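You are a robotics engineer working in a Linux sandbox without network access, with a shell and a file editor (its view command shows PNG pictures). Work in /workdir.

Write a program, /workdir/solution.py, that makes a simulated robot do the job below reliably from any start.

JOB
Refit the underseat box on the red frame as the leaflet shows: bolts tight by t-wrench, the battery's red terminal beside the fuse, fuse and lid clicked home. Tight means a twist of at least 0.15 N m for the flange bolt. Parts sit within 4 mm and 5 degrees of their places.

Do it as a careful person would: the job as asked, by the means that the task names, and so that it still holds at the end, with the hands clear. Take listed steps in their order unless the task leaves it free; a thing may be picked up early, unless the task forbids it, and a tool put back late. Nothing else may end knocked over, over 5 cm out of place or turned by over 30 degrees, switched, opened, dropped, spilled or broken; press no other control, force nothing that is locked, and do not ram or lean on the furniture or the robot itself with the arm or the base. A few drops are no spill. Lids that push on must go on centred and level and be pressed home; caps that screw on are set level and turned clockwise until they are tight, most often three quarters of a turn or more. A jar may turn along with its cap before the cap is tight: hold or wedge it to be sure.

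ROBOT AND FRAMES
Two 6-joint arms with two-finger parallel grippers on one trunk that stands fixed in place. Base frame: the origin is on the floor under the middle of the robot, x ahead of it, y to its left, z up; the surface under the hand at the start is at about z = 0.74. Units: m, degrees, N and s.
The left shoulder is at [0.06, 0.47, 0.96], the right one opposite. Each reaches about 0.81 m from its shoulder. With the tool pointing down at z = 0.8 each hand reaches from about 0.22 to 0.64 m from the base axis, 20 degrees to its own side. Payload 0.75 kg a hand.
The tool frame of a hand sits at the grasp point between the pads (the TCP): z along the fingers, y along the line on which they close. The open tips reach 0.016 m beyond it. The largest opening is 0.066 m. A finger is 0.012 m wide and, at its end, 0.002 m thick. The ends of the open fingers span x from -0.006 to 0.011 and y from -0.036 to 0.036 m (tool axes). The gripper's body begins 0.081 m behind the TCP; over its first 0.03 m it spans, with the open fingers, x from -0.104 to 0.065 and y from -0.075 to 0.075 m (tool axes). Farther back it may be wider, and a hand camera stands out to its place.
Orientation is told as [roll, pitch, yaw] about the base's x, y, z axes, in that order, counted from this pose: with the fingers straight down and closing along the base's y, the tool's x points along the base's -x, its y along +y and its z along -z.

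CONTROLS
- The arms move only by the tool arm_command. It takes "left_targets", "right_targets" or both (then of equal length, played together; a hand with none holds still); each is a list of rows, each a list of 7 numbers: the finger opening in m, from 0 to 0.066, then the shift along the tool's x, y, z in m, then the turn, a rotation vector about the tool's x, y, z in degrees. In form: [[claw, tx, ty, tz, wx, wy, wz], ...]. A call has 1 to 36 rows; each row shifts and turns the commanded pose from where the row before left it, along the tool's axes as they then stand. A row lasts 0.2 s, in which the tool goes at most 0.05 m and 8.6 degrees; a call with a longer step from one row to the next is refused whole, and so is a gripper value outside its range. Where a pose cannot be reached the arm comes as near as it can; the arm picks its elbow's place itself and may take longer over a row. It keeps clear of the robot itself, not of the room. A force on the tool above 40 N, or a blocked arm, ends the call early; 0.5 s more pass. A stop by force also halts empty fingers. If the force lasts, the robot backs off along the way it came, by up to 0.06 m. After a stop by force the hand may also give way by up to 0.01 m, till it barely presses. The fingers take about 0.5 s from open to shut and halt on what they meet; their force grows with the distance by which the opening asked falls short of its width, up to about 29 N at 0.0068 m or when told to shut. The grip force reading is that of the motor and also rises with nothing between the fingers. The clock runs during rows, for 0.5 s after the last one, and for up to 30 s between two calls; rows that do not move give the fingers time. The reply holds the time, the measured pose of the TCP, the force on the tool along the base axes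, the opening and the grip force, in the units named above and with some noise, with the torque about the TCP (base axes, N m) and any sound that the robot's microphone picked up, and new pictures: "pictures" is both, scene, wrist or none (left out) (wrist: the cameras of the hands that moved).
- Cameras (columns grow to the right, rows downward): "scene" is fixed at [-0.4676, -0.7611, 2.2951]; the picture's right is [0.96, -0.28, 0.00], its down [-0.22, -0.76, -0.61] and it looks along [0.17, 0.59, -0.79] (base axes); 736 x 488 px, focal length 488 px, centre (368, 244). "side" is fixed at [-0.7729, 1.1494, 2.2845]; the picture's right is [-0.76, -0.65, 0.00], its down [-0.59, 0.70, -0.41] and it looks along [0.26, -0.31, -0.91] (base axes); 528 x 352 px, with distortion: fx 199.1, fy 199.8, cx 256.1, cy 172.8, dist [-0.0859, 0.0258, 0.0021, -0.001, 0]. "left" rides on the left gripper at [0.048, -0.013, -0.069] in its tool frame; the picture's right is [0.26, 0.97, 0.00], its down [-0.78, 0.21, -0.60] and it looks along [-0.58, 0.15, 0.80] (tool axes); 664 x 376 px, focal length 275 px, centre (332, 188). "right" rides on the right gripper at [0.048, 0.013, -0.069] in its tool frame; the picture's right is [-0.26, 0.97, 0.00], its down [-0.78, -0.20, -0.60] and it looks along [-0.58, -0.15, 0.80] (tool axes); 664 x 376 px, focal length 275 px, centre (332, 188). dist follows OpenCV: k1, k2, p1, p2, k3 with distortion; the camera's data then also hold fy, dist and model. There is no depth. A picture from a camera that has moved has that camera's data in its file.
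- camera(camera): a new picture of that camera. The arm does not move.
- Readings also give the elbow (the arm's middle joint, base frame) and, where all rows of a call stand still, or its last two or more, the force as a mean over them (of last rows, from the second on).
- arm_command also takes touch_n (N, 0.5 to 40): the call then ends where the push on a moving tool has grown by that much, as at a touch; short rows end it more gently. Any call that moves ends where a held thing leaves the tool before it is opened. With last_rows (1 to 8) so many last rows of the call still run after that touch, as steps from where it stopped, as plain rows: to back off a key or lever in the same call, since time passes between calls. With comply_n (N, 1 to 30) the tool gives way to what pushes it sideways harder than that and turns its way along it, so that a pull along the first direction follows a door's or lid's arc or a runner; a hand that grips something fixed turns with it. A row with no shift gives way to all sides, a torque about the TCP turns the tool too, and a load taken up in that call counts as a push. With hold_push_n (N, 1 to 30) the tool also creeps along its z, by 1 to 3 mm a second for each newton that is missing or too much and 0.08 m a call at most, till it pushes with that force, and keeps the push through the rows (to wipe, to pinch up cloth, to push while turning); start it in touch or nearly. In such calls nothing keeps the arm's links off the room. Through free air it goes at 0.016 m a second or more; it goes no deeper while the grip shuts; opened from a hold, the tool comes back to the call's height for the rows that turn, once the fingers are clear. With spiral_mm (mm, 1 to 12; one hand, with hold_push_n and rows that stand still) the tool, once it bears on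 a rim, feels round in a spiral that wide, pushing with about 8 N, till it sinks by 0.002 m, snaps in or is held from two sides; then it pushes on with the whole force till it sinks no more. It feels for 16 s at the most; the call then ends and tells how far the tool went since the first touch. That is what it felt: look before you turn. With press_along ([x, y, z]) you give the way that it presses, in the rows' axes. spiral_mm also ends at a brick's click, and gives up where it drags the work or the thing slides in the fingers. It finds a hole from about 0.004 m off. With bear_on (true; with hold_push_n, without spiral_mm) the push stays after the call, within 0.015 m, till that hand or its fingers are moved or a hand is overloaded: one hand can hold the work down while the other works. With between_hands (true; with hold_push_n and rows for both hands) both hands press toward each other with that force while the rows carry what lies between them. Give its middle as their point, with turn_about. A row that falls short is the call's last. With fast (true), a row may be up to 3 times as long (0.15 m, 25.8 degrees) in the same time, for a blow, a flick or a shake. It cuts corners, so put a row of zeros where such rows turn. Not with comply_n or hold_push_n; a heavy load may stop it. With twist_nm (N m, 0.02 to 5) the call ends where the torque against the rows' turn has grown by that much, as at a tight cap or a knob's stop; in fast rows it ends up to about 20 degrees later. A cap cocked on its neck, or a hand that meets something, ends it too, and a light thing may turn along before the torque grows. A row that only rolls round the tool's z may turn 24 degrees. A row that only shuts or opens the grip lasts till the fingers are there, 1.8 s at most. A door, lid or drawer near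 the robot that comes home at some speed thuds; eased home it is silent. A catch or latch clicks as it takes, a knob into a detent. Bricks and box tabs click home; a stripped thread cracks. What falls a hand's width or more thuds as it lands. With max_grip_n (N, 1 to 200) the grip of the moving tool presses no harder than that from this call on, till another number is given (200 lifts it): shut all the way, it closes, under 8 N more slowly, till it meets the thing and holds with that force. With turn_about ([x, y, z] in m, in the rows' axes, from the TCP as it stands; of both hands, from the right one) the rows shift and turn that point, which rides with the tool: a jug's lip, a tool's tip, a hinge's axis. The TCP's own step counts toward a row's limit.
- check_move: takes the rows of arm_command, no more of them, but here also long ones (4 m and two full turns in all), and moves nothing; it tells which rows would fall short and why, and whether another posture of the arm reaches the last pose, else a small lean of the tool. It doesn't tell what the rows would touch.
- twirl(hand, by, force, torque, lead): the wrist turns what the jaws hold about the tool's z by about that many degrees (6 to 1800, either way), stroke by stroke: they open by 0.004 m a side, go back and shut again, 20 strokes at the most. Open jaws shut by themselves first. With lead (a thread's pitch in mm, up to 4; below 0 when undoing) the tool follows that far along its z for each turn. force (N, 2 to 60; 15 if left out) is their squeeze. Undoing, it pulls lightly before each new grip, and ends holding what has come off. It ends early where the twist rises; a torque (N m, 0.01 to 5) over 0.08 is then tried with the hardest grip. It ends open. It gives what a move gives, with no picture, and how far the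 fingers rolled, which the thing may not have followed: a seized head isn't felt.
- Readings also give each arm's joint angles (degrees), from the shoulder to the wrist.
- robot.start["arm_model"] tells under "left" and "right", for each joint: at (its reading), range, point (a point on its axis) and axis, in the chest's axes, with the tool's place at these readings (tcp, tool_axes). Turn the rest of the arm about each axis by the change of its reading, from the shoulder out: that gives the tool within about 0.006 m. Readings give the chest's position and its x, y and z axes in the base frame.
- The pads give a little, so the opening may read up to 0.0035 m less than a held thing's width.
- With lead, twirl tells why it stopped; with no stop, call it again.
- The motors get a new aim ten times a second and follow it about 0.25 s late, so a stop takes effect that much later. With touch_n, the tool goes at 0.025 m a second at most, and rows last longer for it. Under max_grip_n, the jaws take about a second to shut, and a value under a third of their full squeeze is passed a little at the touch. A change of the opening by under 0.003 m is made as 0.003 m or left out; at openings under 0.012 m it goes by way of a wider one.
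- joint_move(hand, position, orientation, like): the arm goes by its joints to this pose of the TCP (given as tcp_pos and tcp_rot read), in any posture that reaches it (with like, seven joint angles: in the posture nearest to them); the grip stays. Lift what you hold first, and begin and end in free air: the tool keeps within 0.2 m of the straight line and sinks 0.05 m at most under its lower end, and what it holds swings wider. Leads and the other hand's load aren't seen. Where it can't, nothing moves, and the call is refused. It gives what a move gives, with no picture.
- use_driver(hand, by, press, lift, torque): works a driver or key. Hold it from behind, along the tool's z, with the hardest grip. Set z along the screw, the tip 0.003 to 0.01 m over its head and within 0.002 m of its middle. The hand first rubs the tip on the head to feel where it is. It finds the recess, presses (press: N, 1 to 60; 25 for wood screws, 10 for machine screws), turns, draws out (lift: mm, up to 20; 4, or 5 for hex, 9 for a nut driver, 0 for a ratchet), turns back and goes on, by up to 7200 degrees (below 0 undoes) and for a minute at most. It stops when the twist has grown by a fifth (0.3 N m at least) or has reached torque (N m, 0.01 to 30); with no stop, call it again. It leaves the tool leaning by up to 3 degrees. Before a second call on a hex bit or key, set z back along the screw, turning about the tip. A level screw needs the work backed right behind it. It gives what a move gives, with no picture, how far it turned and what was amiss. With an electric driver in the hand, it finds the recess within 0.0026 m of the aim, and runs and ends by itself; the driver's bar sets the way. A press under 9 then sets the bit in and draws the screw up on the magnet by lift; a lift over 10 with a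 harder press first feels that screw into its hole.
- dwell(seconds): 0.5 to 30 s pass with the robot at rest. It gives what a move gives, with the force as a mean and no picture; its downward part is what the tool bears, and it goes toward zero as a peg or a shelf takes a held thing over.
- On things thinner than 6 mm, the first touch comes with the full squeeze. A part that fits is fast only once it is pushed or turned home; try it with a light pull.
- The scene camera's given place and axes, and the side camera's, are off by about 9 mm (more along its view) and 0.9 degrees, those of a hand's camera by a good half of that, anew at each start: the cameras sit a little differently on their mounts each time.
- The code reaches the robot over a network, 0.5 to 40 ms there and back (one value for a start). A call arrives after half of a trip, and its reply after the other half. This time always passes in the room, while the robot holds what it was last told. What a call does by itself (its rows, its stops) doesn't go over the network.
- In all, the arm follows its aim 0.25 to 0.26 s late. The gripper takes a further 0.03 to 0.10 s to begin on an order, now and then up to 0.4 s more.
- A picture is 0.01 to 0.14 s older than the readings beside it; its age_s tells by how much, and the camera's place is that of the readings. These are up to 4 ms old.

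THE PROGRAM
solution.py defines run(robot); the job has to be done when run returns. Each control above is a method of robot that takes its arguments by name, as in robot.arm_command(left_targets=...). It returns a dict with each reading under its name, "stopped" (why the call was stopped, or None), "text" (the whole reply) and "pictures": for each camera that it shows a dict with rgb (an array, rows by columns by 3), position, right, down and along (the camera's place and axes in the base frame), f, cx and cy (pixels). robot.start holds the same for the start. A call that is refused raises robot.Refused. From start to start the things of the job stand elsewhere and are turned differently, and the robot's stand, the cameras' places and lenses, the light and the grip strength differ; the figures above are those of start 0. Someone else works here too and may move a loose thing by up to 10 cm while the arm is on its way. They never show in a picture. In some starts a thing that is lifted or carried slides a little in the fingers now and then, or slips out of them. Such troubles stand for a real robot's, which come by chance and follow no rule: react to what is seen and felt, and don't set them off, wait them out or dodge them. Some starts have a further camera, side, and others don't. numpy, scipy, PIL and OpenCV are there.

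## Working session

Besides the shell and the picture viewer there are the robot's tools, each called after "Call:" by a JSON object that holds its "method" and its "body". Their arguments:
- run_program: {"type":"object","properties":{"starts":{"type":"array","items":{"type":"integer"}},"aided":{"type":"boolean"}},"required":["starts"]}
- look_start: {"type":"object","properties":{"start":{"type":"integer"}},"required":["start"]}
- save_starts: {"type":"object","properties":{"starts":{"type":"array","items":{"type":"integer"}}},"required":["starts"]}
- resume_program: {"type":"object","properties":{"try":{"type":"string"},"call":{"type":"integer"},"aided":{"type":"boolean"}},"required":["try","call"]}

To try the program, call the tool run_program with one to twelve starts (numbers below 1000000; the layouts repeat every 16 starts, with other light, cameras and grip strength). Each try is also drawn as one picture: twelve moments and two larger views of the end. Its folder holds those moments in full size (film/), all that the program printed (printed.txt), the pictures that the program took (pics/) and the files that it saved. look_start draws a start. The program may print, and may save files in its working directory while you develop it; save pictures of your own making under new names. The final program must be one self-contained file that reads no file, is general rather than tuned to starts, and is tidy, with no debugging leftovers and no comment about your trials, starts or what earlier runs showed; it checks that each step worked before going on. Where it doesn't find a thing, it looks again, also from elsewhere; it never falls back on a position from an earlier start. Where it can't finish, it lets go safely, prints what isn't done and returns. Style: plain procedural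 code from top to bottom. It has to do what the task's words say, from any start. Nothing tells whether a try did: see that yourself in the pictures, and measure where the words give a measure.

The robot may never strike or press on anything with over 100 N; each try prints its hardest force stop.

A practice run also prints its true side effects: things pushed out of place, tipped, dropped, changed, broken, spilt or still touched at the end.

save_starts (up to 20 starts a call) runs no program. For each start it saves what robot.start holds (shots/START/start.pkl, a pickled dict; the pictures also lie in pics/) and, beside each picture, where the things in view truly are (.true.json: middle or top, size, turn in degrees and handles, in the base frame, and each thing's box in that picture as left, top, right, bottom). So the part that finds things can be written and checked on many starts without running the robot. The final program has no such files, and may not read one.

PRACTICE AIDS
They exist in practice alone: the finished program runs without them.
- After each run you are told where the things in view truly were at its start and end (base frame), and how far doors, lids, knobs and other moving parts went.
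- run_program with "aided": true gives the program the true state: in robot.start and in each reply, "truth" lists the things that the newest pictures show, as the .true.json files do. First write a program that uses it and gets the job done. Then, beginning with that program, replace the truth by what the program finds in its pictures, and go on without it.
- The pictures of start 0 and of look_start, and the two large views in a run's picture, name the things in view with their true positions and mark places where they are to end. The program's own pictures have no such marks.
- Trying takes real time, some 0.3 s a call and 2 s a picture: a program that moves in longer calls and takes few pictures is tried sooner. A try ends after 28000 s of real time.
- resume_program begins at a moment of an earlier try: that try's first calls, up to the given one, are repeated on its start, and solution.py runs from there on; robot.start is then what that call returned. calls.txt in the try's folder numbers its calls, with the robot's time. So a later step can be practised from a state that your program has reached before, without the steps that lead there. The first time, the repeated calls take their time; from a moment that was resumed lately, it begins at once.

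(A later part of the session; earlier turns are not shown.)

Call:
{"method": "run_program", "body": {"starts": [65,66,81,82,68,69,77,73], "aided": true}}

```text
start 65: the program ran to its end; ended at 893 s after 393 calls; force stops 0; side effects: none; picture: runs/071_start65/film.png
truly, at the start (base frame, m): underseat box middle [0.561, -0.474, 0.795], turned -5.0 degrees; slim battery middle [0.625, 0.154, 0.787], turned 74.0 degrees; flange bolt middle [0.354, 0.322, 0.747], turned 143.0 degrees; flange bolt middle [0.394, 0.195, 0.749], turned -175.0 degrees; flange bolt middle [0.341, 0.216, 0.747], turned 139.0 degrees; flange bolt middle [0.375, 0.156, 0.747], turned 147.0 degrees; fuse block middle [0.472, 0.202, 0.753], turned 7.0 degrees; battery lid middle [0.589, 0.307, 0.749], turned -94.0 degrees; short t-wrench middle [0.445, 0.39, 0.83], turned 0.0 degrees
truly, at the end (base frame, m): underseat box middle [0.545, -0.101, 0.809], turned -90.0 degrees; slim battery middle [0.545, 0.012, 0.805], turned -90.0 degrees; battery lid middle [0.545, 0.007, 0.864], turned -90.0 degrees; short t-wrench middle [0.445, 0.39, 0.83], turned 0.0 degrees; lid middle [0.293, -0.811, 1.121], turned 177.0 degrees; spray can middle [0.293, -0.811, 1.037], turned 177.0 degrees; motor oil bottle middle [0.144, -0.805, 1.059], turned -180.0 degrees; lid middle [0.144, -0.805, 1.163], turned -180.0 degrees; coolant bottle middle [0.432, -0.807, 1.059], turned 176.0 degrees; lid middle [0.432, -0.807, 1.163], turned 176.0 degrees
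Done.
RESULT t 893.4 cpu 179 calls 393 pics 122 troubles []

start 66: the program ran to its end; ended at 955 s after 412 calls; force stops 0; side effects: none; picture: runs/071_start66/film.png
truly, at the start (base frame, m): underseat box middle [0.626, -0.512, 0.795], turned 30.0 degrees; slim battery middle [0.647, 0.164, 0.787], turned -49.0 degrees; flange bolt middle [0.389, 0.214, 0.746], turned -146.0 degrees; flange bolt middle [0.359, 0.253, 0.747], turned 128.0 degrees; flange bolt middle [0.475, 0.179, 0.747], turned -126.0 degrees; flange bolt middle [0.387, 0.081, 0.747], turned -46.0 degrees; fuse block middle [0.352, 0.134, 0.748], turned -7.0 degrees; battery lid middle [0.574, 0.292, 0.749], turned -92.0 degrees; short t-wrench middle [0.445, 0.39, 0.83], turned 0.0 degrees
truly, at the end (base frame, m): underseat box middle [0.545, -0.099, 0.809], turned -90.0 degrees; slim battery middle [0.545, 0.013, 0.805], turned -90.0 degrees; fuse block middle [0.493, -0.028, 0.833], turned 90.0 degrees; battery lid middle [0.545, 0.008, 0.864], turned -90.0 degrees; short t-wrench middle [0.445, 0.39, 0.83], turned 0.0 degrees; lid middle [0.293, -0.811, 1.121], turned 177.0 degrees; spray can middle [0.293, -0.811, 1.037], turned 177.0 degrees; motor oil bottle middle [0.144, -0.805, 1.059], turned -180.0 degrees; lid middle [0.144, -0.805, 1.163], turned -180.0 degrees; coolant bottle middle [0.432, -0.807, 1.059], turned 176.0 degrees; lid middle [0.432, -0.807, 1.163], turned 176.0 degrees
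Done.
RESULT t 955.4 cpu 197 calls 412 pics 132 troubles ['the fingers missed the lid']

start 81: the program ran to its end; ended at 936 s after 393 calls; force stops 0; side effects: none; picture: runs/071_start81/film.png
truly, at the start (base frame, m): underseat box middle [0.561, -0.474, 0.795], turned -5.0 degrees; slim battery middle [0.625, 0.154, 0.787], turned 74.0 degrees; flange bolt middle [0.353, 0.322, 0.747], turned 143.0 degrees; flange bolt middle [0.394, 0.195, 0.749], turned -175.0 degrees; flange bolt middle [0.341, 0.216, 0.747], turned 139.0 degrees; flange bolt middle [0.375, 0.156, 0.747], turned 147.0 degrees; fuse block middle [0.472, 0.202, 0.753], turned 7.0 degrees; battery lid middle [0.589, 0.308, 0.749], turned -94.0 degrees; short t-wrench middle [0.445, 0.39, 0.83], turned 0.0 degrees
truly, at the end (base frame, m): underseat box middle [0.545, -0.099, 0.809], turned -90.0 degrees; slim battery middle [0.546, 0.013, 0.805], turned -90.0 degrees; battery lid middle [0.545, 0.008, 0.864], turned -90.0 degrees; short t-wrench middle [0.445, 0.39, 0.83], turned 0.0 degrees; lid middle [0.293, -0.811, 1.121], turned 177.0 degrees; spray can middle [0.293, -0.811, 1.037], turned 177.0 degrees; motor oil bottle middle [0.144, -0.805, 1.059], turned -180.0 degrees; coolant bottle middle [0.433, -0.806, 1.059], turned 176.0 degrees
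Done.
RESULT t 936.1 cpu 175 calls 393 pics 118 troubles []

start 82: the program ran to its end; ended at 1119 s after 443 calls; force stops 0; side effects: none; picture: runs/071_start82/film.png
truly, at the start (base frame, m): underseat box middle [0.626, -0.512, 0.795], turned 30.0 degrees; slim battery middle [0.647, 0.164, 0.787], turned -49.0 degrees; flange bolt middle [0.389, 0.214, 0.746], turned -146.0 degrees; flange bolt middle [0.359, 0.253, 0.747], turned 128.0 degrees; flange bolt middle [0.475, 0.179, 0.747], turned -126.0 degrees; flange bolt middle [0.387, 0.081, 0.747], turned -46.0 degrees; fuse block middle [0.352, 0.134, 0.748], turned -7.0 degrees; battery lid middle [0.574, 0.292, 0.749], turned -92.0 degrees; short t-wrench middle [0.445, 0.39, 0.83], turned 0.0 degrees
truly, at the end (base frame, m): underseat box middle [0.545, -0.1, 0.809], turned -90.0 degrees; slim battery middle [0.546, 0.011, 0.805], turned -90.0 degrees; flange bolt middle [0.475, 0.179, 0.747], turned -126.0 degrees; fuse block middle [0.493, -0.029, 0.833], turned 88.0 degrees; battery lid middle [0.545, 0.007, 0.864], turned -91.0 degrees; short t-wrench middle [0.445, 0.39, 0.83], turned 0.0 degrees; lid middle [0.293, -0.811, 1.121], turned 177.0 degrees; spray can middle [0.293, -0.811, 1.037], turned 177.0 degrees; motor oil bottle middle [0.144, -0.805, 1.059], turned -180.0 degrees; lid middle [0.144, -0.805, 1.163], turned -180.0 degrees; coolant bottle middle [0.432, -0.807, 1.059], turned 176.0 degrees; lid middle [0.432, -0.807, 1.163], turned 176.0 degrees
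Done.
RESULT t 1118.6 cpu 299 calls 443 pics 132 troubles ['there is no free way for the right arm', 'there is no free way for the right arm']

start 68: the program ran to its end; ended at 920 s after 395 calls; force stops 0; side effects: none; picture: runs/071_start68/film.png
truly, at the start (base frame, m): underseat box middle [0.699, -0.452, 0.795], turned -178.0 degrees; slim battery middle [0.663, 0.227, 0.787], turned -80.0 degrees; flange bolt middle [0.409, 0.264, 0.755], turned 166.0 degrees; flange bolt middle [0.483, 0.251, 0.747], turned -37.0 degrees; flange bolt middle [0.384, 0.184, 0.747], turned 22.0 degrees; fuse block middle [0.352, -0.098, 0.748], turned -123.0 degrees; battery lid middle [0.633, 0.342, 0.749], turned -94.0 degrees; short t-wrench middle [0.445, 0.44, 0.83], turned 0.0 degrees
truly, at the end (base frame, m): underseat box middle [0.545, -0.05, 0.809], turned -90.0 degrees; slim battery middle [0.545, 0.063, 0.805], turned -90.0 degrees; flange bolt middle [0.483, 0.251, 0.747], turned -37.0 degrees; battery lid middle [0.545, 0.058, 0.864], turned -90.0 degrees; short t-wrench middle [0.445, 0.44, 0.83], turned 0.0 degrees; lid middle [0.293, -0.761, 1.121], turned 177.0 degrees; spray can middle [0.293, -0.761, 1.037], turned 177.0 degrees; motor oil bottle middle [0.144, -0.755, 1.059], turned -180.0 degrees; lid middle [0.144, -0.755, 1.163], turned -180.0 degrees; coolant bottle middle [0.432, -0.757, 1.059], turned 176.0 degrees; lid middle [0.432, -0.757, 1.163], turned 176.0 degrees; motor oil bottle middle [0.006, -0.755, 1.059], turned 177.0 degrees; lid middle [0.006, -0.755, 1.163], turned 177.0 degrees
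Done.
RESULT t 919.6 cpu 224 calls 395 pics 116 troubles ['there is no free way for the right arm']

start 69: the program ran to its end; ended at 921 s after 383 calls; force stops 0; side effects: none; picture: runs/071_start69/film.png
truly, at the start (base frame, m): underseat box middle [0.514, -0.381, 0.795], turned -94.0 degrees; slim battery middle [0.719, 0.259, 0.787], turned -122.0 degrees; flange bolt middle [0.482, 0.405, 0.755], turned 114.0 degrees; flange bolt middle [0.531, 0.334, 0.747], turned -146.0 degrees; flange bolt middle [0.401, 0.307, 0.747], turned 124.0 degrees; flange bolt middle [0.452, 0.215, 0.747], turned -144.0 degrees; fuse block middle [0.381, 0.125, 0.748], turned 139.0 degrees; battery lid middle [0.651, 0.385, 0.749], turned -93.0 degrees; short t-wrench middle [0.495, 0.49, 0.83], turned 0.0 degrees
truly, at the end (base frame, m): underseat box middle [0.594, 0.0, 0.809], turned -90.0 degrees; slim battery middle [0.594, 0.112, 0.805], turned -90.0 degrees; flange bolt middle [0.531, 0.334, 0.747], turned -146.0 degrees; battery lid middle [0.594, 0.107, 0.864], turned -90.0 degrees; lid middle [0.343, -0.711, 1.121], turned 177.0 degrees; motor oil bottle middle [0.194, -0.705, 1.059], turned -180.0 degrees; spray can middle [0.343, -0.711, 1.037], turned 177.0 degrees; short t-wrench middle [0.495, 0.49, 0.83], turned 0.0 degrees; coolant bottle middle [0.483, -0.706, 1.059], turned 176.0 degrees; lid middle [0.483, -0.706, 1.163], turned 176.0 degrees; motor oil bottle middle [0.056, -0.705, 1.059], turned 177.0 degrees
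Done.
RESULT t 921.4 cpu 221 calls 383 pics 121 troubles ['the left arm was stopped in row 7 (left hand): the held thing left the']

start 77: the program ran to its end; ended at 965 s after 421 calls; force stops 0; side effects: none; picture: runs/071_start77/film.png
truly, at the start (base frame, m): underseat box middle [0.468, -0.344, 0.795], turned -19.0 degrees; slim battery middle [0.606, 0.33, 0.787], turned -71.0 degrees; flange bolt middle [0.403, 0.462, 0.755], turned 101.0 degrees; flange bolt middle [0.423, 0.368, 0.749], turned -1.0 degrees; flange bolt middle [0.493, 0.35, 0.747], turned -136.0 degrees; flange bolt middle [0.397, 0.283, 0.747], turned -118.0 degrees; fuse block middle [0.518, 0.189, 0.758], turned 119.0 degrees; battery lid middle [0.597, 0.517, 0.749], turned 160.0 degrees; short t-wrench middle [0.395, 0.54, 0.83], turned 0.0 degrees
truly, at the end (base frame, m): underseat box middle [0.496, 0.051, 0.809], turned -90.0 degrees; slim battery middle [0.496, 0.163, 0.805], turned -90.0 degrees; flange bolt middle [0.423, 0.368, 0.749], turned -1.0 degrees; battery lid middle [0.496, 0.158, 0.864], turned -90.0 degrees; lid middle [0.243, -0.661, 1.121], turned 177.0 degrees; spray can middle [0.243, -0.661, 1.037], turned 177.0 degrees; coolant bottle middle [0.383, -0.656, 1.059], turned 176.0 degrees; lid middle [0.383, -0.656, 1.163], turned 176.0 degrees; short t-wrench middle [0.395, 0.54, 0.83], turned 0.0 degrees; motor oil bottle middle [0.094, -0.655, 1.059], turned -180.0 degrees; lid middle [0.094, -0.655, 1.163], turned -180.0 degrees; motor oil bottle middle [-0.044, -0.655, 1.059], turned 177.0 degrees; lid middle [-0.044, -0.655, 1.163], turned 177.0 degrees
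Done.
RESULT t 965.0 cpu 234 calls 421 pics 141 troubles []

start 73: the program ran to its end; ended at 828 s after 360 calls; force stops 0; side effects: none; picture: runs/071_start73/film.png
truly, at the start (base frame, m): underseat box middle [0.58, -0.433, 0.795], turned -178.0 degrees; slim battery middle [0.536, 0.149, 0.787], turned -97.0 degrees; flange bolt middle [0.321, 0.326, 0.75], turned 29.0 degrees; flange bolt middle [0.331, 0.22, 0.746], turned -38.0 degrees; flange bolt middle [0.418, 0.212, 0.747], turned 86.0 degrees; flange bolt middle [0.309, 0.125, 0.747], turned -130.0 degrees; fuse block middle [0.465, 0.395, 0.748], turned 80.0 degrees; battery lid middle [0.445, 0.286, 0.749], turned -90.0 degrees; short t-wrench middle [0.295, 0.39, 0.83], turned 0.0 degrees; leaflet middle [0.712, 0.119, 0.873], turned -90.0 degrees
truly, at the end (base frame, m): underseat box middle [0.396, -0.1, 0.809], turned -90.0 degrees; slim battery middle [0.395, 0.012, 0.805], turned -90.0 degrees; flange bolt middle [0.331, 0.22, 0.746], turned -38.0 degrees; battery lid middle [0.396, 0.007, 0.864], turned -90.0 degrees; short t-wrench middle [0.295, 0.39, 0.83], turned 0.0 degrees; coolant bottle middle [0.283, -0.807, 1.059], turned 176.0 degrees; lid middle [0.143, -0.811, 1.121], turned 177.0 degrees; spray can middle [0.143, -0.811, 1.037], turned 177.0 degrees
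Done.
RESULT t 827.8 cpu 187 calls 360 pics 121 troubles ['the left arm was stopped in row 5 (left hand): the held thing left the']
```

```bash
cd /workdir; for s in 65 66 81 82 68 69 77 73; do echo "--- $s"; sed -n '/== step . the fuse/,$p' runs/071_start$s/debug.txt | grep "enter\|press\|opened\|heard\|Trouble\|== step" | cut -c1-170; done
```

```text
--- 65
== step 3 the fuse call 250 t 561.4 cpu 115 pics 93 17:10:56
   enter 0 0 0 [ 1.  -0.   2.7] tilt 0.2 az 162.4 yaw 0.1 | TRUE off [ 0.5  2.9 -2. ] yaw 90 tilt 1
   press 4 [494.1 -26.7 814.8] tilt 0.4 az -46.7 yaw 90.0 [-4.2, -3.5, 15.1] [-0.24, 0.13, 0.03]
   [323 arm_command] heard: snap
   press 7 [493.9 -26.3 813.6] tilt 0.4 az -46.7 yaw 90.0 [0.3, 0.7, 20.0] [-0.21, 0.13, 0.1]
   opened [493.5 -27.2 813.8] tilt 0.7 az -0.5 yaw 89.9 [-10.0, -8.5, -2.0] 1
== step 4 the lid call 328 t 753.2 cpu 161 pics 110 17:13:56
   [386 arm_command] heard: snap
   press 4 [545.5   8.5 852.6] tilt 0.3 az -83.5 yaw -90.5 [10.5, -14.6, 11.5] [0.26, 0.0, 0.18]
   opened [544.7   8.2 851.6] tilt 0.5 az -28.7 yaw -90.6 [2.7, -4.7, 4.6] 1
== step -1 end call 390 t 883.4 cpu 179 pics 122 17:15:28
--- 66
== step 3 the fuse call 281 t 651.0 cpu 142 pics 98 17:12:30
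   enter 0 0 0 [1.2 0.  4.7] tilt 0.3 az 130.6 yaw 0.3 | TRUE off [-0.3  2.  -1.3] yaw 90 tilt 1
   press 4 [493.4 -27.  815.5] tilt 0.6 az -111.9 yaw 89.9 [11.6, 8.8, 15.4] [-0.36, 0.18, 0.11]
   [333 arm_command] heard: snap
   press 7 [492.9 -26.7 814.6] tilt 0.6 az -92.1 yaw 89.9 [-4.5, -2.8, 17.4] [-0.24, -0.03, 0.04]
   opened [492.9 -27.8 814.8] tilt 0.4 az -105.6 yaw 89.9 [-9.8, -9.1, -2.6] 1
== step 4 the lid call 338 t 791.9 cpu 173 pics 110 17:14:33
Trouble: the fingers missed the lid
   [405 arm_command] heard: snap
   press 4 [546.1   7.7 853.4] tilt 0.5 az -36.9 yaw -90.1 [-12.0, 14.2, 11.8] [-0.23, -0.39, -0.24]
   opened [545.9   7.6 853.9] tilt 0.1 az -67.4 yaw -90.1 [1.6, -2.2, 1.1] 1
== step -1 end call 409 t 947.2 cpu 197 pics 132 17:16:04
--- 81
== step 3 the fuse call 246 t 570.3 cpu 112 pics 91 17:10:52
   enter 0 0 0 [1.3 0.1 6.1] tilt 0.4 az 155.9 yaw 0.1 | TRUE off [ 0.8  2.1 -2.6] yaw 90 tilt 1
   press 4 [495.2 -26.9 814.2] tilt 0.6 az -26.5 yaw 89.9 [-9.6, -8.3, 11.6] [0.06, -0.26, -0.06]
   [320 arm_command] heard: snap
   press 7 [494.9 -27.4 813.2] tilt 0.7 az -30.0 yaw 89.8 [7.5, 5.2, 20.1] [-0.29, 0.09, 0.1]
   opened [494.6 -27.6 813.3] tilt 0.8 az -17.1 yaw 89.9 [-3.8, -2.1, -1.1] 1
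== step 4 the lid call 325 t 775.7 cpu 158 pics 106 17:13:52
   [386 arm_command] heard: snap
   press 4 [547.2   6.6 852.3] tilt 0.7 az -48.8 yaw -90.5 [8.1, -12.9, 12.6] [0.24, 0.29, 0.18]
   opened [544.6   5.1 852. ] tilt 1.0 az -38.1 yaw -90.6 [-10.2, 14.3, 4.0] 1
== step -1 end call 390 t 926.7 cpu 175 pics 118 17:15:27
--- 82
== step 3 the fuse call 325 t 852.6 cpu 258 pics 108 17:17:30
   enter 0 0 0 [ 1.5 -0.   4.3] tilt 0.3 az 110.6 yaw 0.4 | TRUE off [-0.1  1.2 -0.2] yaw 89 tilt 2
   press 4 [494.2 -27.6 816. ] tilt 0.3 az -23.5 yaw 89.9 [1.2, 0.7, 13.7] [-0.16, 0.06, 0.07]
   [376 arm_command] heard: snap
   press 7 [494.3 -27.5 814.8] tilt 0.3 az -40.8 yaw 89.8 [8.8, 7.0, 19.2] [-0.24, 0.15, 0.06]
   opened [493.3 -28.3 815.3] tilt 0.6 az -0.8 yaw 89.8 [-11.5, -9.2, -1.6] 1
== step 4 the lid call 381 t 979.4 cpu 283 pics 120 17:18:26
   press 4 [546.    5.9 854. ] tilt 0.4 az -126.1 yaw -90.6 [-0.5, 0.0, 11.5] [0.02, -0.2, -0.12]
   [436 arm_command] heard: snap
   press 7 [546.    6.3 853.3] tilt 0.4 az -91.9 yaw -90.5 [-8.3, 12.2, 15.6] [-0.23, -0.55, -0.21]
   opened [545.8   6.  853.7] tilt 0.4 az -94.5 yaw -90.4 [3.9, -6.0, 1.1] 1
== step -1 end call 440 t 1109.5 cpu 299 pics 132 17:19:18
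--- 68
== step 3 the fuse call 267 t 628.2 cpu 164 pics 93 17:13:25
   enter 0 0 0 [0.4 0.4 5.4] tilt 0.4 az 147.5 yaw 0.3 | TRUE off [-0.2 -0.9  1.1] yaw 88 tilt 2
   press 4 [494.3  20.8 817.1] tilt 0.2 az 96.1 yaw -89.8 [6.9, -5.1, 15.6] [0.3, 0.01, -0.11]
   [345 arm_command] heard: snap
   press 7 [494.   20.8 815.9] tilt 0.2 az 57.7 yaw -89.9 [-4.3, 3.5, 17.6] [0.1, -0.4, 0.15]
   opened [492.8  23.8 809.9] tilt 0.5 az -69.6 yaw -89.7 [4.0, -2.4, 5.4] 1
== step 4 the lid call 350 t 838.5 cpu 216 pics 108 17:16:21
   press 4 [545.6  58.  853.1] tilt 0.4 az -94.8 yaw -90.5 [0.3, -1.1, 11.4] [0.27, -0.16, -0.02]
   [388 arm_command] heard: snap
   press 7 [545.7  57.5 852. ] tilt 0.2 az -96.0 yaw -90.6 [1.3, -3.3, 16.1] [0.38, -0.12, 0.03]
   opened [543.1  59.6 847.9] tilt 0.8 az -39.1 yaw -90.5 [-1.4, 2.2, 2.0] 1
== step -1 end call 392 t 910.9 cpu 224 pics 116 17:16:52
--- 69
== step 3 the fuse call 265 t 613.6 cpu 143 pics 98 17:12:31
   enter 0 0 0 [ 1.2 -0.7  5.6] tilt 0.2 az 171.7 yaw -0.2 | TRUE off [ 1.1 -0.5 -0.6] yaw 89 tilt 1
   press 4 [544.7  70.3 816.1] tilt 0.6 az 19.1 yaw -89.8 [3.9, -1.3, 13.8] [0.24, 0.05, -0.13]
   [335 arm_command] heard: snap
   press 7 [544.7  70.1 815.1] tilt 0.6 az 19.6 yaw -89.7 [-1.8, 0.9, 15.5] [0.11, -0.1, -0.06]
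   opened [542.1  72.1 811.2] tilt 1.1 az -13.1 yaw -89.7 [7.9, -4.4, 4.7] 1
== step 4 the lid call 340 t 836.4 cpu 211 pics 113 17:16:05
   [376 arm_command] heard: snap
   press 4 [595.9 107.5 852.8] tilt 0.3 az 55.8 yaw -90.2 [4.0, -3.3, 8.4] [0.15, -0.22, 0.06]
   opened [593.3 108.5 850.5] tilt 0.8 az -17.1 yaw -90.2 [4.8, -4.4, 4.2] 1
== step -1 end call 380 t 913.1 cpu 221 pics 121 17:16:39
--- 77
== step 3 the fuse call 301 t 719.4 cpu 182 pics 118 17:14:49
   enter 0 0 0 [1.6 0.7 2.5] tilt 0.3 az -173.0 yaw 0.0 | TRUE off [ 0.  -1.5 -1.9] yaw -91 tilt 2
   [372 arm_command] heard: snap
   press 4 [445.4 119.7 814.5] tilt 0.5 az 8.2 yaw -89.8 [3.8, -3.0, 17.2] [0.04, 0.02, 0.1]
   opened [445.5 120.6 809.9] tilt 0.5 az -7.3 yaw -90.0 [4.0, -3.9, 3.7] 1
== step 4 the lid call 377 t 889.1 cpu 226 pics 133 17:16:51
   [414 arm_command] heard: snap
   press 4 [496.1 157.3 853.1] tilt 0.5 az -19.1 yaw -90.6 [8.8, -7.3, 16.5] [0.27, 0.21, 0.0]
   opened [496.  157.8 850.7] tilt 0.7 az -25.1 yaw -90.5 [-1.3, 0.5, 2.4] 1
== step -1 end call 418 t 958.4 cpu 234 pics 141 17:17:22
--- 73
== step 3 the fuse call 252 t 584.4 cpu 135 pics 97 17:11:47
   enter 0 0 0 [-0.5 -0.2  6.1] tilt 0.1 az 55.2 yaw -0.0 | TRUE off [-0.2 -1.   0.5] yaw -91 tilt 0
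   press 4 [343.7 -30.4 817.2] tilt 0.1 az -29.7 yaw 90.3 [-6.0, 10.7, 14.9] [-0.03, 0.09, 0.03]
   [313 arm_command] heard: snap
   press 7 [343.2 -29.8 816.1] tilt 0.3 az -42.1 yaw 90.2 [-7.1, 11.6, 17.3] [-0.13, 0.09, 0.11]
   opened [342.5 -27.8 808.1] tilt 1.0 az -59.1 yaw 89.9 [-5.0, 10.1, 0.2] 1
== step 4 the lid call 318 t 745.1 cpu 177 pics 113 17:14:25
   press 4 [395.1   6.6 854.1] tilt 0.2 az 79.1 yaw -90.3 [0.3, 0.7, 12.2] [0.29, 0.04, 0.07]
   [353 arm_command] heard: snap
   press 7 [395.2   6.4 852.9] tilt 0.0 az -25.1 yaw -90.4 [0.9, -0.3, 16.7] [0.01, 0.11, -0.01]
   opened [394.3   7.8 850.2] tilt 0.6 az -54.4 yaw -90.1 [-4.3, 7.6, 2.9] 1
== step -1 end call 357 t 819.5 cpu 187 pics 121 17:15:13
```

```bash
cd /workdir; for s in 82 68 66; do echo "--- $s"; grep -B12 -A6 "^Trouble" runs/071_start$s/debug.txt | cut -c1-200; done
```

```text
--- 82
   speck bolt 1 [390.  81. 749.] [387.4  80.9 747.2] tilt 103.7 az 20.7 yaw 133.6 0.56 | TRUE off [-0.1 -0.2  0.4] yaw -46 tilt 106
== step 1 the box on the frame call 100 t 227.8 cpu 73 pics 46 17:07:09
   ring [-0.2  0.8  0.2] 0.31
   ring [-0.5  0.  -0.5] 0.34
   see box [ 624.3 -513.5  739.1] tilt 0.2 az -30.7 yaw 29.9 0.51 | TRUE off [-1.5 -1.6  1.3] yaw 30 tilt 0
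   pre box right [ 584.8 -421.5  836.8] tilt 175.6 az -55.3 yaw 35.5 [-0.   0.7  0.1] 0.55 | TRUE off [-1.7 -0.7  1.4] yaw 30 tilt 0
   settle True 3 [-0.2 -0.1 -0.9] [ 0.2 -0.1 -0.2]
   settle True 0 [-0.6  0.1 -0.3] [-0.1 -0.   0.2]
   slid [-0.01 -0.01  0.  ] [ 3.1 -4.9 -0.3] tilt 0.3 az -11.4 yaw -0.8 11.325455222757295
   hold box [  1.2  10.2 -11.3] tilt 6.2 az -91.1 yaw 0.1 0.34 0.0038 tilt 6 | TRUE off [-0.6 -1.   2.3] yaw 30 tilt 7
   put down box [ 409.8 -475.2  740. ] tilt 0.0 az 0.0 yaw 20.0
 ['traced', 'fit_box', 'lower_box', 'fetch', 'put_down', 'go_above', 'travel']
Trouble: there is no free way for the right arm
   put down box [ 415.6 -592.2  740. ] tilt 0.0 az 0.0 yaw 0.0
   see box [ 611.6 -516.3  752.6] tilt 5.8 az -71.6 yaw 25.3 0.17 | TRUE off [-2.6 -0.8 14.5] yaw 29 tilt 0
   found box [ 615.2 -522.1  739.6] tilt 0.2 az -50.9 yaw 29.0 0.47
   see box [ 615.2 -522.6  739.5] tilt 0.2 az -93.3 yaw 29.2 0.49 | TRUE off [-0.8 -1.7  1.7] yaw 29 tilt 0
   pre box right [ 578.3 -429.   837.6] tilt 169.2 az -121.7 yaw 34.0 [-0.5  0.6  0.1] 0.53 | TRUE off [-1.3 -1.1  1.9] yaw 29 tilt 0
   settle True 1 [ 0.3 -0.5  0.2] [-0.2 -0.2 -0.3]
   settle True 0 [-0.1  0.8  1.2] [0.2 0.  0.1]
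   slid [-0.02 -0.02  0.  ] [ 4.  -4.1 -2.6] tilt 0.4 az 7.8 yaw -1.3 11.38899517869652
   hold box [  0.4  11.9 -11.4] tilt 7.0 az -95.0 yaw -0.7 0.39 0.0041 tilt 7 | TRUE off [-1.1 -0.2  2.3] yaw 28 tilt 7
   put down box [ 409.8 -475.2  740. ] tilt 0.0 az 0.0 yaw 20.0
 ['traced', 'fit_box', 'lower_box', 'fetch', 'put_down', 'go_above', 'travel']
Trouble: there is no free way for the right arm
   put down box [ 584.4 -549.6  740. ] tilt 0.0 az 0.0 yaw 20.0
   see box [ 584.8 -551.9  740. ] tilt 0.1 az 127.4 yaw 19.9 0.46 | TRUE off [-1.2 -0.8  2.2] yaw 20 tilt 0
   pre box right [ 564.5 -452.7  837.6] tilt 169.0 az 1.2 yaw -153.7 [ 0.8  0.3 -0.1] 0.55 | TRUE off [-0.2 -0.6  2.1] yaw 20 tilt 0
   settle True 1 [-0.4 -0.2  0.4] [ 0.   0.1 -0.1]
   settle True 0 [-0.  -0.3  0.7] [-0.  -0.   0.1]
   hold box [  2.1  10.7 -11.2] tilt 6.9 az -89.8 yaw 0.7 0.56 0.0038 tilt 7 | TRUE off [-1.4 -0.6  2.3] yaw 21 tilt 7
--- 68
   speck bolt 1 [484. 250. 749.] [483.4 251.4 746.5] tilt 98.8 az -38.2 yaw 142.6 0.51 | TRUE off [ 0.   0.7 -0.5] yaw -37 tilt 100
   speck bolt 1 [385. 183. 749.] [383.3 184.5 747.1] tilt 106.3 az -41.0 yaw 74.0 0.48 | TRUE off [-1.   0.8  0.2] yaw 22 tilt 106
== step 1 the box on the frame call 109 t 256.3 cpu 77 pics 50 17:07:25
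   ring [ 0.8  0.3 -0.4] 0.31
   ring [-0.1 -0.3  0.2] 0.32
   see box [ 699.8 -451.9  738.3] tilt 0.3 az -30.8 yaw -177.5 0.43 | TRUE off [ 1.1 -0.   0.5] yaw -178 tilt 0
   pre box right [ 673.6 -352.6  833.2] tilt 150.0 az -10.7 yaw -0.7 [-1.1 -1.7  0. ] 0.65 | TRUE off [ 0.  -2.   0.5] yaw -178 tilt 0
   settle True 3 [-0.1  0.2  0.7] [ 0.1 -0.3  0.2]
   settle False 2 [0.9 0.1 3.5] [ 0.3  0.4 -0.5]
   slid [-0.04 -0.04  0.  ] [ 3.5 -8.4 -2.8] tilt 1.2 az -38.9 yaw -1.0 11.386995581169193
   hold box [ -5.9 -11.5 -11.5] tilt 6.4 az 90.0 yaw 3.2 0.59 0.004 tilt 7 | TRUE off [ 1.5  0.3 -0.1] yaw -175 tilt 7
 ['traced', 'fit_box', 'lower_box', 'fetch', 'go_above', 'travel']
Trouble: there is no free way for the right arm
   put down box [ 403.  -384.6  740. ] tilt 0.0 az 0.0 yaw 0.0
   see box [ 404.9 -387.4  739.3] tilt 0.2 az -58.5 yaw -0.5 0.54 | TRUE off [-0.  -0.5  1.5] yaw -1 tilt 0
   pre box right [ 425.  -488.3  834.8] tilt 159.4 az 161.4 yaw 175.6 [1.  1.6 0.1] 0.54 | TRUE off [1.1 1.5 1.6] yaw -1 tilt 0
   settle True 4 [ 0.1 -0.5  0.7] [-0.3 -0.2 -0.2]
   settle True 1 [-0.3  0.2 -0.6] [ 0.   0.  -0.1]
   hold box [ -2.1 -10.6 -10.1] tilt 6.2 az 93.6 yaw 1.9 0.43 0.004 tilt 6 | TRUE off [ 1.2 -0.1  4. ] yaw 1 tilt 7
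--- 66
   enter 0 0 0 [1.2 0.  4.7] tilt 0.3 az 130.6 yaw 0.3 | TRUE off [-0.3  2.  -1.3] yaw 90 tilt 1
   press 4 [493.4 -27.  815.5] tilt 0.6 az -111.9 yaw 89.9 [11.6, 8.8, 15.4] [-0.36, 0.18, 0.11]
   [333 arm_command] heard: snap
   press 7 [492.9 -26.7 814.6] tilt 0.6 az -92.1 yaw 89.9 [-4.5, -2.8, 17.4] [-0.24, -0.03, 0.04]
   opened [492.9 -27.8 814.8] tilt 0.4 az -105.6 yaw 89.9 [-9.8, -9.1, -2.6] 1
== step 4 the lid call 338 t 791.9 cpu 173 pics 110 17:14:33
   box [544.2 -99.2 753.7] tilt 0.3 az -1.5 yaw -90.2 0.45 | TRUE off [-0.5  0.8  1.9] yaw -90 tilt 0
   see lid [573.8 291.9 739.6] tilt 0.2 az 105.5 yaw -92.0 0.44 | TRUE off [-0.2  0.1 -0.4] yaw -92 tilt 0
   pre lid left [567.  271.2 761.4] tilt 137.9 az -2.2 yaw 178.2 [1.3 3.  0.1] 0.12 | TRUE off [ 1.   3.1 -0.3] yaw -92 tilt 0
   settle True 1 [ 0.4 -0.4  0.7] [-0.2  0.1  0.2]
   settle False 2 [ 0.7 -0.7  0.2] [ 0.3 -0.1 -0.3]
 ['traced', 'fit_lid', 'fetch', 'take']
Trouble: the fingers missed the lid
   box [544.6 -99.6 753.7] tilt 0.4 az 6.3 yaw -90.2 0.45 | TRUE off [0.  0.5 1.9] yaw -90 tilt 0
   see lid [577.7 295.  739.6] tilt 0.4 az 123.2 yaw -89.0 0.07 | TRUE off [ 3.7  3.2 -0.4] yaw -92 tilt 0
   found lid [589.5 229.6 740.7] tilt 0.9 az -125.7 yaw -87.1 0.41
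   see lid [590.  229.5 739.8] tilt 0.8 az -129.1 yaw -87.6 0.43 | TRUE off [-0.  -0.5 -0.2] yaw -87 tilt 0
   pre lid left [584.7 208.1 761.2] tilt 137.4 az 3.1 yaw -178.2 [-0.1 -0.4 -0.2] 0.43 | TRUE off [-0.1 -0.8 -0.5] yaw -87 tilt 0
   settle True 0 [-0.6  0.1  0. ] [-0.1 -0.1 -0. ]
```

```bash
cd /workdir; for n in lid battery box fuse bolt wrench; do echo -n "$n: "; cat runs/06[3-9]*/debug.txt runs/07*/debug.txt | grep "^   pre $n" | sed 's/ | .*//' | awk '{print $NF}' | sort -n | awk '{a[NR]=$1} END{for(i=1;i<=14&&i<=NR;i++) printf "%s ",a[i]; print " n=" NR " med " a[int(NR/2)+1]}'; done; grep -h -A4 "^   pre \(lid\|battery\|box\).* 0\.[012][0-9]* |" runs/06[3-9]*/debug.txt runs/07*/debug.txt | grep "pre\|Trouble\|hold" | cut -c1-170; grep -h "found wrench" runs/07*/debug.txt | head -8; cat dev/off.py | head -60
```

```text
lid: 0.12 0.33 0.34 0.35 0.36 0.37 0.38 0.38 0.38 0.39 0.4 0.4 0.41 0.41  n=60 med 0.43
battery: 0.36 0.41 0.41 0.41 0.42 0.42 0.43 0.43 0.43 0.43 0.44 0.44 0.44 0.45  n=63 med 0.47
box: 0.43 0.45 0.45 0.45 0.46 0.46 0.47 0.47 0.49 0.49 0.49 0.49 0.49 0.51  n=60 med 0.55
fuse: 0.32 0.33 0.34 0.35 0.36 0.37 0.37 0.37 0.37 0.37 0.38 0.38 0.38 0.38  n=134 med 0.44
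bolt: 0.16 0.16 0.17 0.18 0.18 0.19 0.19 0.19 0.19 0.19 0.19 0.19 0.19 0.19  n=337 med 0.31
wrench: 0.22 0.23 0.23 0.25 0.44  n=5 med 0.23
   pre lid left [567.  271.2 761.4] tilt 137.9 az -2.2 yaw 178.2 [1.3 3.  0.1] 0.12 | TRUE off [ 1.   3.1 -0.3] yaw -92 tilt 0
Trouble: the fingers missed the lid
   found wrench [395.6 340.7 747.7] tilt 0.3 az -144.5 yaw -179.6 0.43
   found wrench [395.8 439.7 747.3] tilt 0.1 az -85.4 yaw 180.0 0.4
   found wrench [395.2 540.5 747.5] tilt 0.2 az -143.8 yaw 0.1 0.38
   found wrench [444.5 391.6 747.2] tilt 0.1 az -7.9 yaw 0.2 0.42
   found wrench [445.4 391.1 747.6] tilt 0.2 az 142.7 yaw -179.9 0.44
   found wrench [495.1 490.5 748.1] tilt 0.0 az -36.9 yaw 179.9 0.37
   found wrench [295.4 389.5 748. ] tilt 0.1 az 4.9 yaw -0.2 0.4
   found wrench [394.  541.4 747.7] tilt 0.3 az 171.8 yaw -179.9 0.37
"offline access to the program's functions"
import pickle,sys,glob,time,json
for _f in sorted(glob.glob('/workdir/src/p*.py')): exec(compile(open(_f).read(),_f,'exec'))
exec(open('/workdir/dev/c0.py').read().split('def cal0')[0])
np.set_printoptions(precision=4,suppress=True,linewidth=200)
class Dummy:
    def __init__(s,n): s.start=pickle.load(open(f'/workdir/shots/{n}/start.pkl','rb'))
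    Refused=RuntimeError
    def joint_move(s,**k): return s.start
def cal0():
    for h in HANDS: ARM[h]['base'],ARM[h]['offsets'],ARM[h]['mount']=[np.array(a) for a in CAL0[h]]
begin(Dummy(0));cal0()
def rundir(run): return glob.glob('/workdir/runs/%03d_*'%int(run))[0] if str(run).isdigit() else '/workdir/runs/'+run
def oldviews(run,calls=None):
    L=pickle.load(open(rundir(run)+'/log.pkl','rb'));V=[]
    for i,(n,kw,e,cmd) in enumerate(L):
        if 't' in e: NOW['read']=e
        for h,p in e.get('pictures',{}).items():
            if h in HANDS and (calls is None or i in calls): V.append(place_view(dict(hand=h,rgb=p['rgb'],q=joints(h),gap=opening(h),call=i)))
    return V
def gam(im,g=0.7): return (255*(im/255)**g).astype(np.uint8)
def overlay(v,model,T,size=300,margin=12,g=0.8,solids=(),col=(0,255,0)):
    P,n,w=seen_edges(v,model,T,solids);al=project(v['camera'],at(T,model['points']))
    c=np.clip((al.min(0)+al.max(0))/2,0,[663,375]);r=min(np.ptp(al,axis=0).max()/2+margin,330);s=size/(2*r)
    M=np.array([[s,0,size/2-s*c[0]],[0,s,size/2-s*c[1]]])
    im=cv2.warpAffine(gam(v['rgb'],g),M,(size,size),flags=cv2.INTER_CUBIC)
    for p in project(v['camera'],P)*s+M[:,2]: cv2.circle(im,tuple(np.clip(p*4,-9999,9999).round().astype(int).tolist()),4,col,-1,shift=2)
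    return im
def sheet(ims,cols=4,sc=1,labels=None,out='/workdir/tmp/a.png'):
    ims=[cv2.resize(np.ascontiguousarray(i),None,fx=sc,fy=sc,interpolation=cv2.INTER_AREA if sc<1 else cv2.INTER_CUBIC) for i in ims]
    h=max(i.shape[0] for i in ims);w=max(i.shape[1] for i in ims)
    M=np.zeros((h*((len(ims)+cols-1)//cols),w*cols,3),np.uint8)
    for j,i in enumerate(ims):
        if i.ndim==2: i=np.dstack([i]*3)
        i=i.copy()
        if labels is not None: cv2.putText(i,str(labels[j]),(3,14),0,0.5,(255,255,0),1)
        M[(j//cols)*h:(j//cols)*h+i.shape[0],(j%cols)*w:(j%cols)*w+i.shape[1]]=i
    cv2.imwrite(out,M[:,:,::-1])
def desc(T): return '%s tilt %.1f az %.1f yaw %.1f'%((T[:3,3]*1000).round(1),slant(T[:3,2]),bearing(T[:3,2]),bearing(T[:3,0]))
def load(run,only=None):
    D=pickle.load(open(rundir(run)+'/log.pkl','rb'));ARM.update(D['arm']);[ARM[h].setdefault('bias',np.zeros(3)) for h in HANDS];WORLD.clear();WORLD.update(D['world']);NOW.update(D['now'])
    PLACE.clear();PLACE.update(D.get('place',{}));TENSORS.clear();NOW['extra']=D.get('extra')
    F=sorted((f for f in glob.glob(rundir(run)+'/pics/*t.png')),key=lambda f:int(f.split('/')[-1].split('_')[0]))[-len(D['pics']):]
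    for i,v in enumerate(D['pics']):
        v['number']=(run,i)
        if 'rgb' not in v and (only is None or only(v)): v['rgb']=cv2.imread(F[i])[:,:,::-1].copy();assert v['hand'] in F[i]
        if 'rgb' in v: v['free']=free_pixels(v['hand'],v['gap'])
    return D['pics'],D['log']
def views0():
    "the 153 calibrated views of start 0 before anything was moved"
    V,R,*_=pickle.load(open('/workdir/tmp/kba_full.pkl','rb'));W=[]
    for v,T in zip(V,R[0]): W.append(dict(hand=v['h'],rgb=v['rgb'],camera=T,gap=v['gap'],free=free_pixels(v['h'],v['gap']),call=len(W)))
    return W
def seeing(V,p,far=0.3,border=40):
    out=[]
    for v in V:
        u=project(v['camera'],p);d=np.linalg.norm(v['camera'][:3,3]-p)
        if d<far and border<u[0]<664-border and border<u[1]<376-border and v['free'][int(u[1]),int(u[0])] and (p-v['camera'][:3,3])@v['camera'][:3,2]>0: out.append((d,len(out),v))
    return [v for _,_,v in sorted(out)]
def fitdims(groups,build,p,spread,steps=(1,0.5,0.25),solids=()):
```

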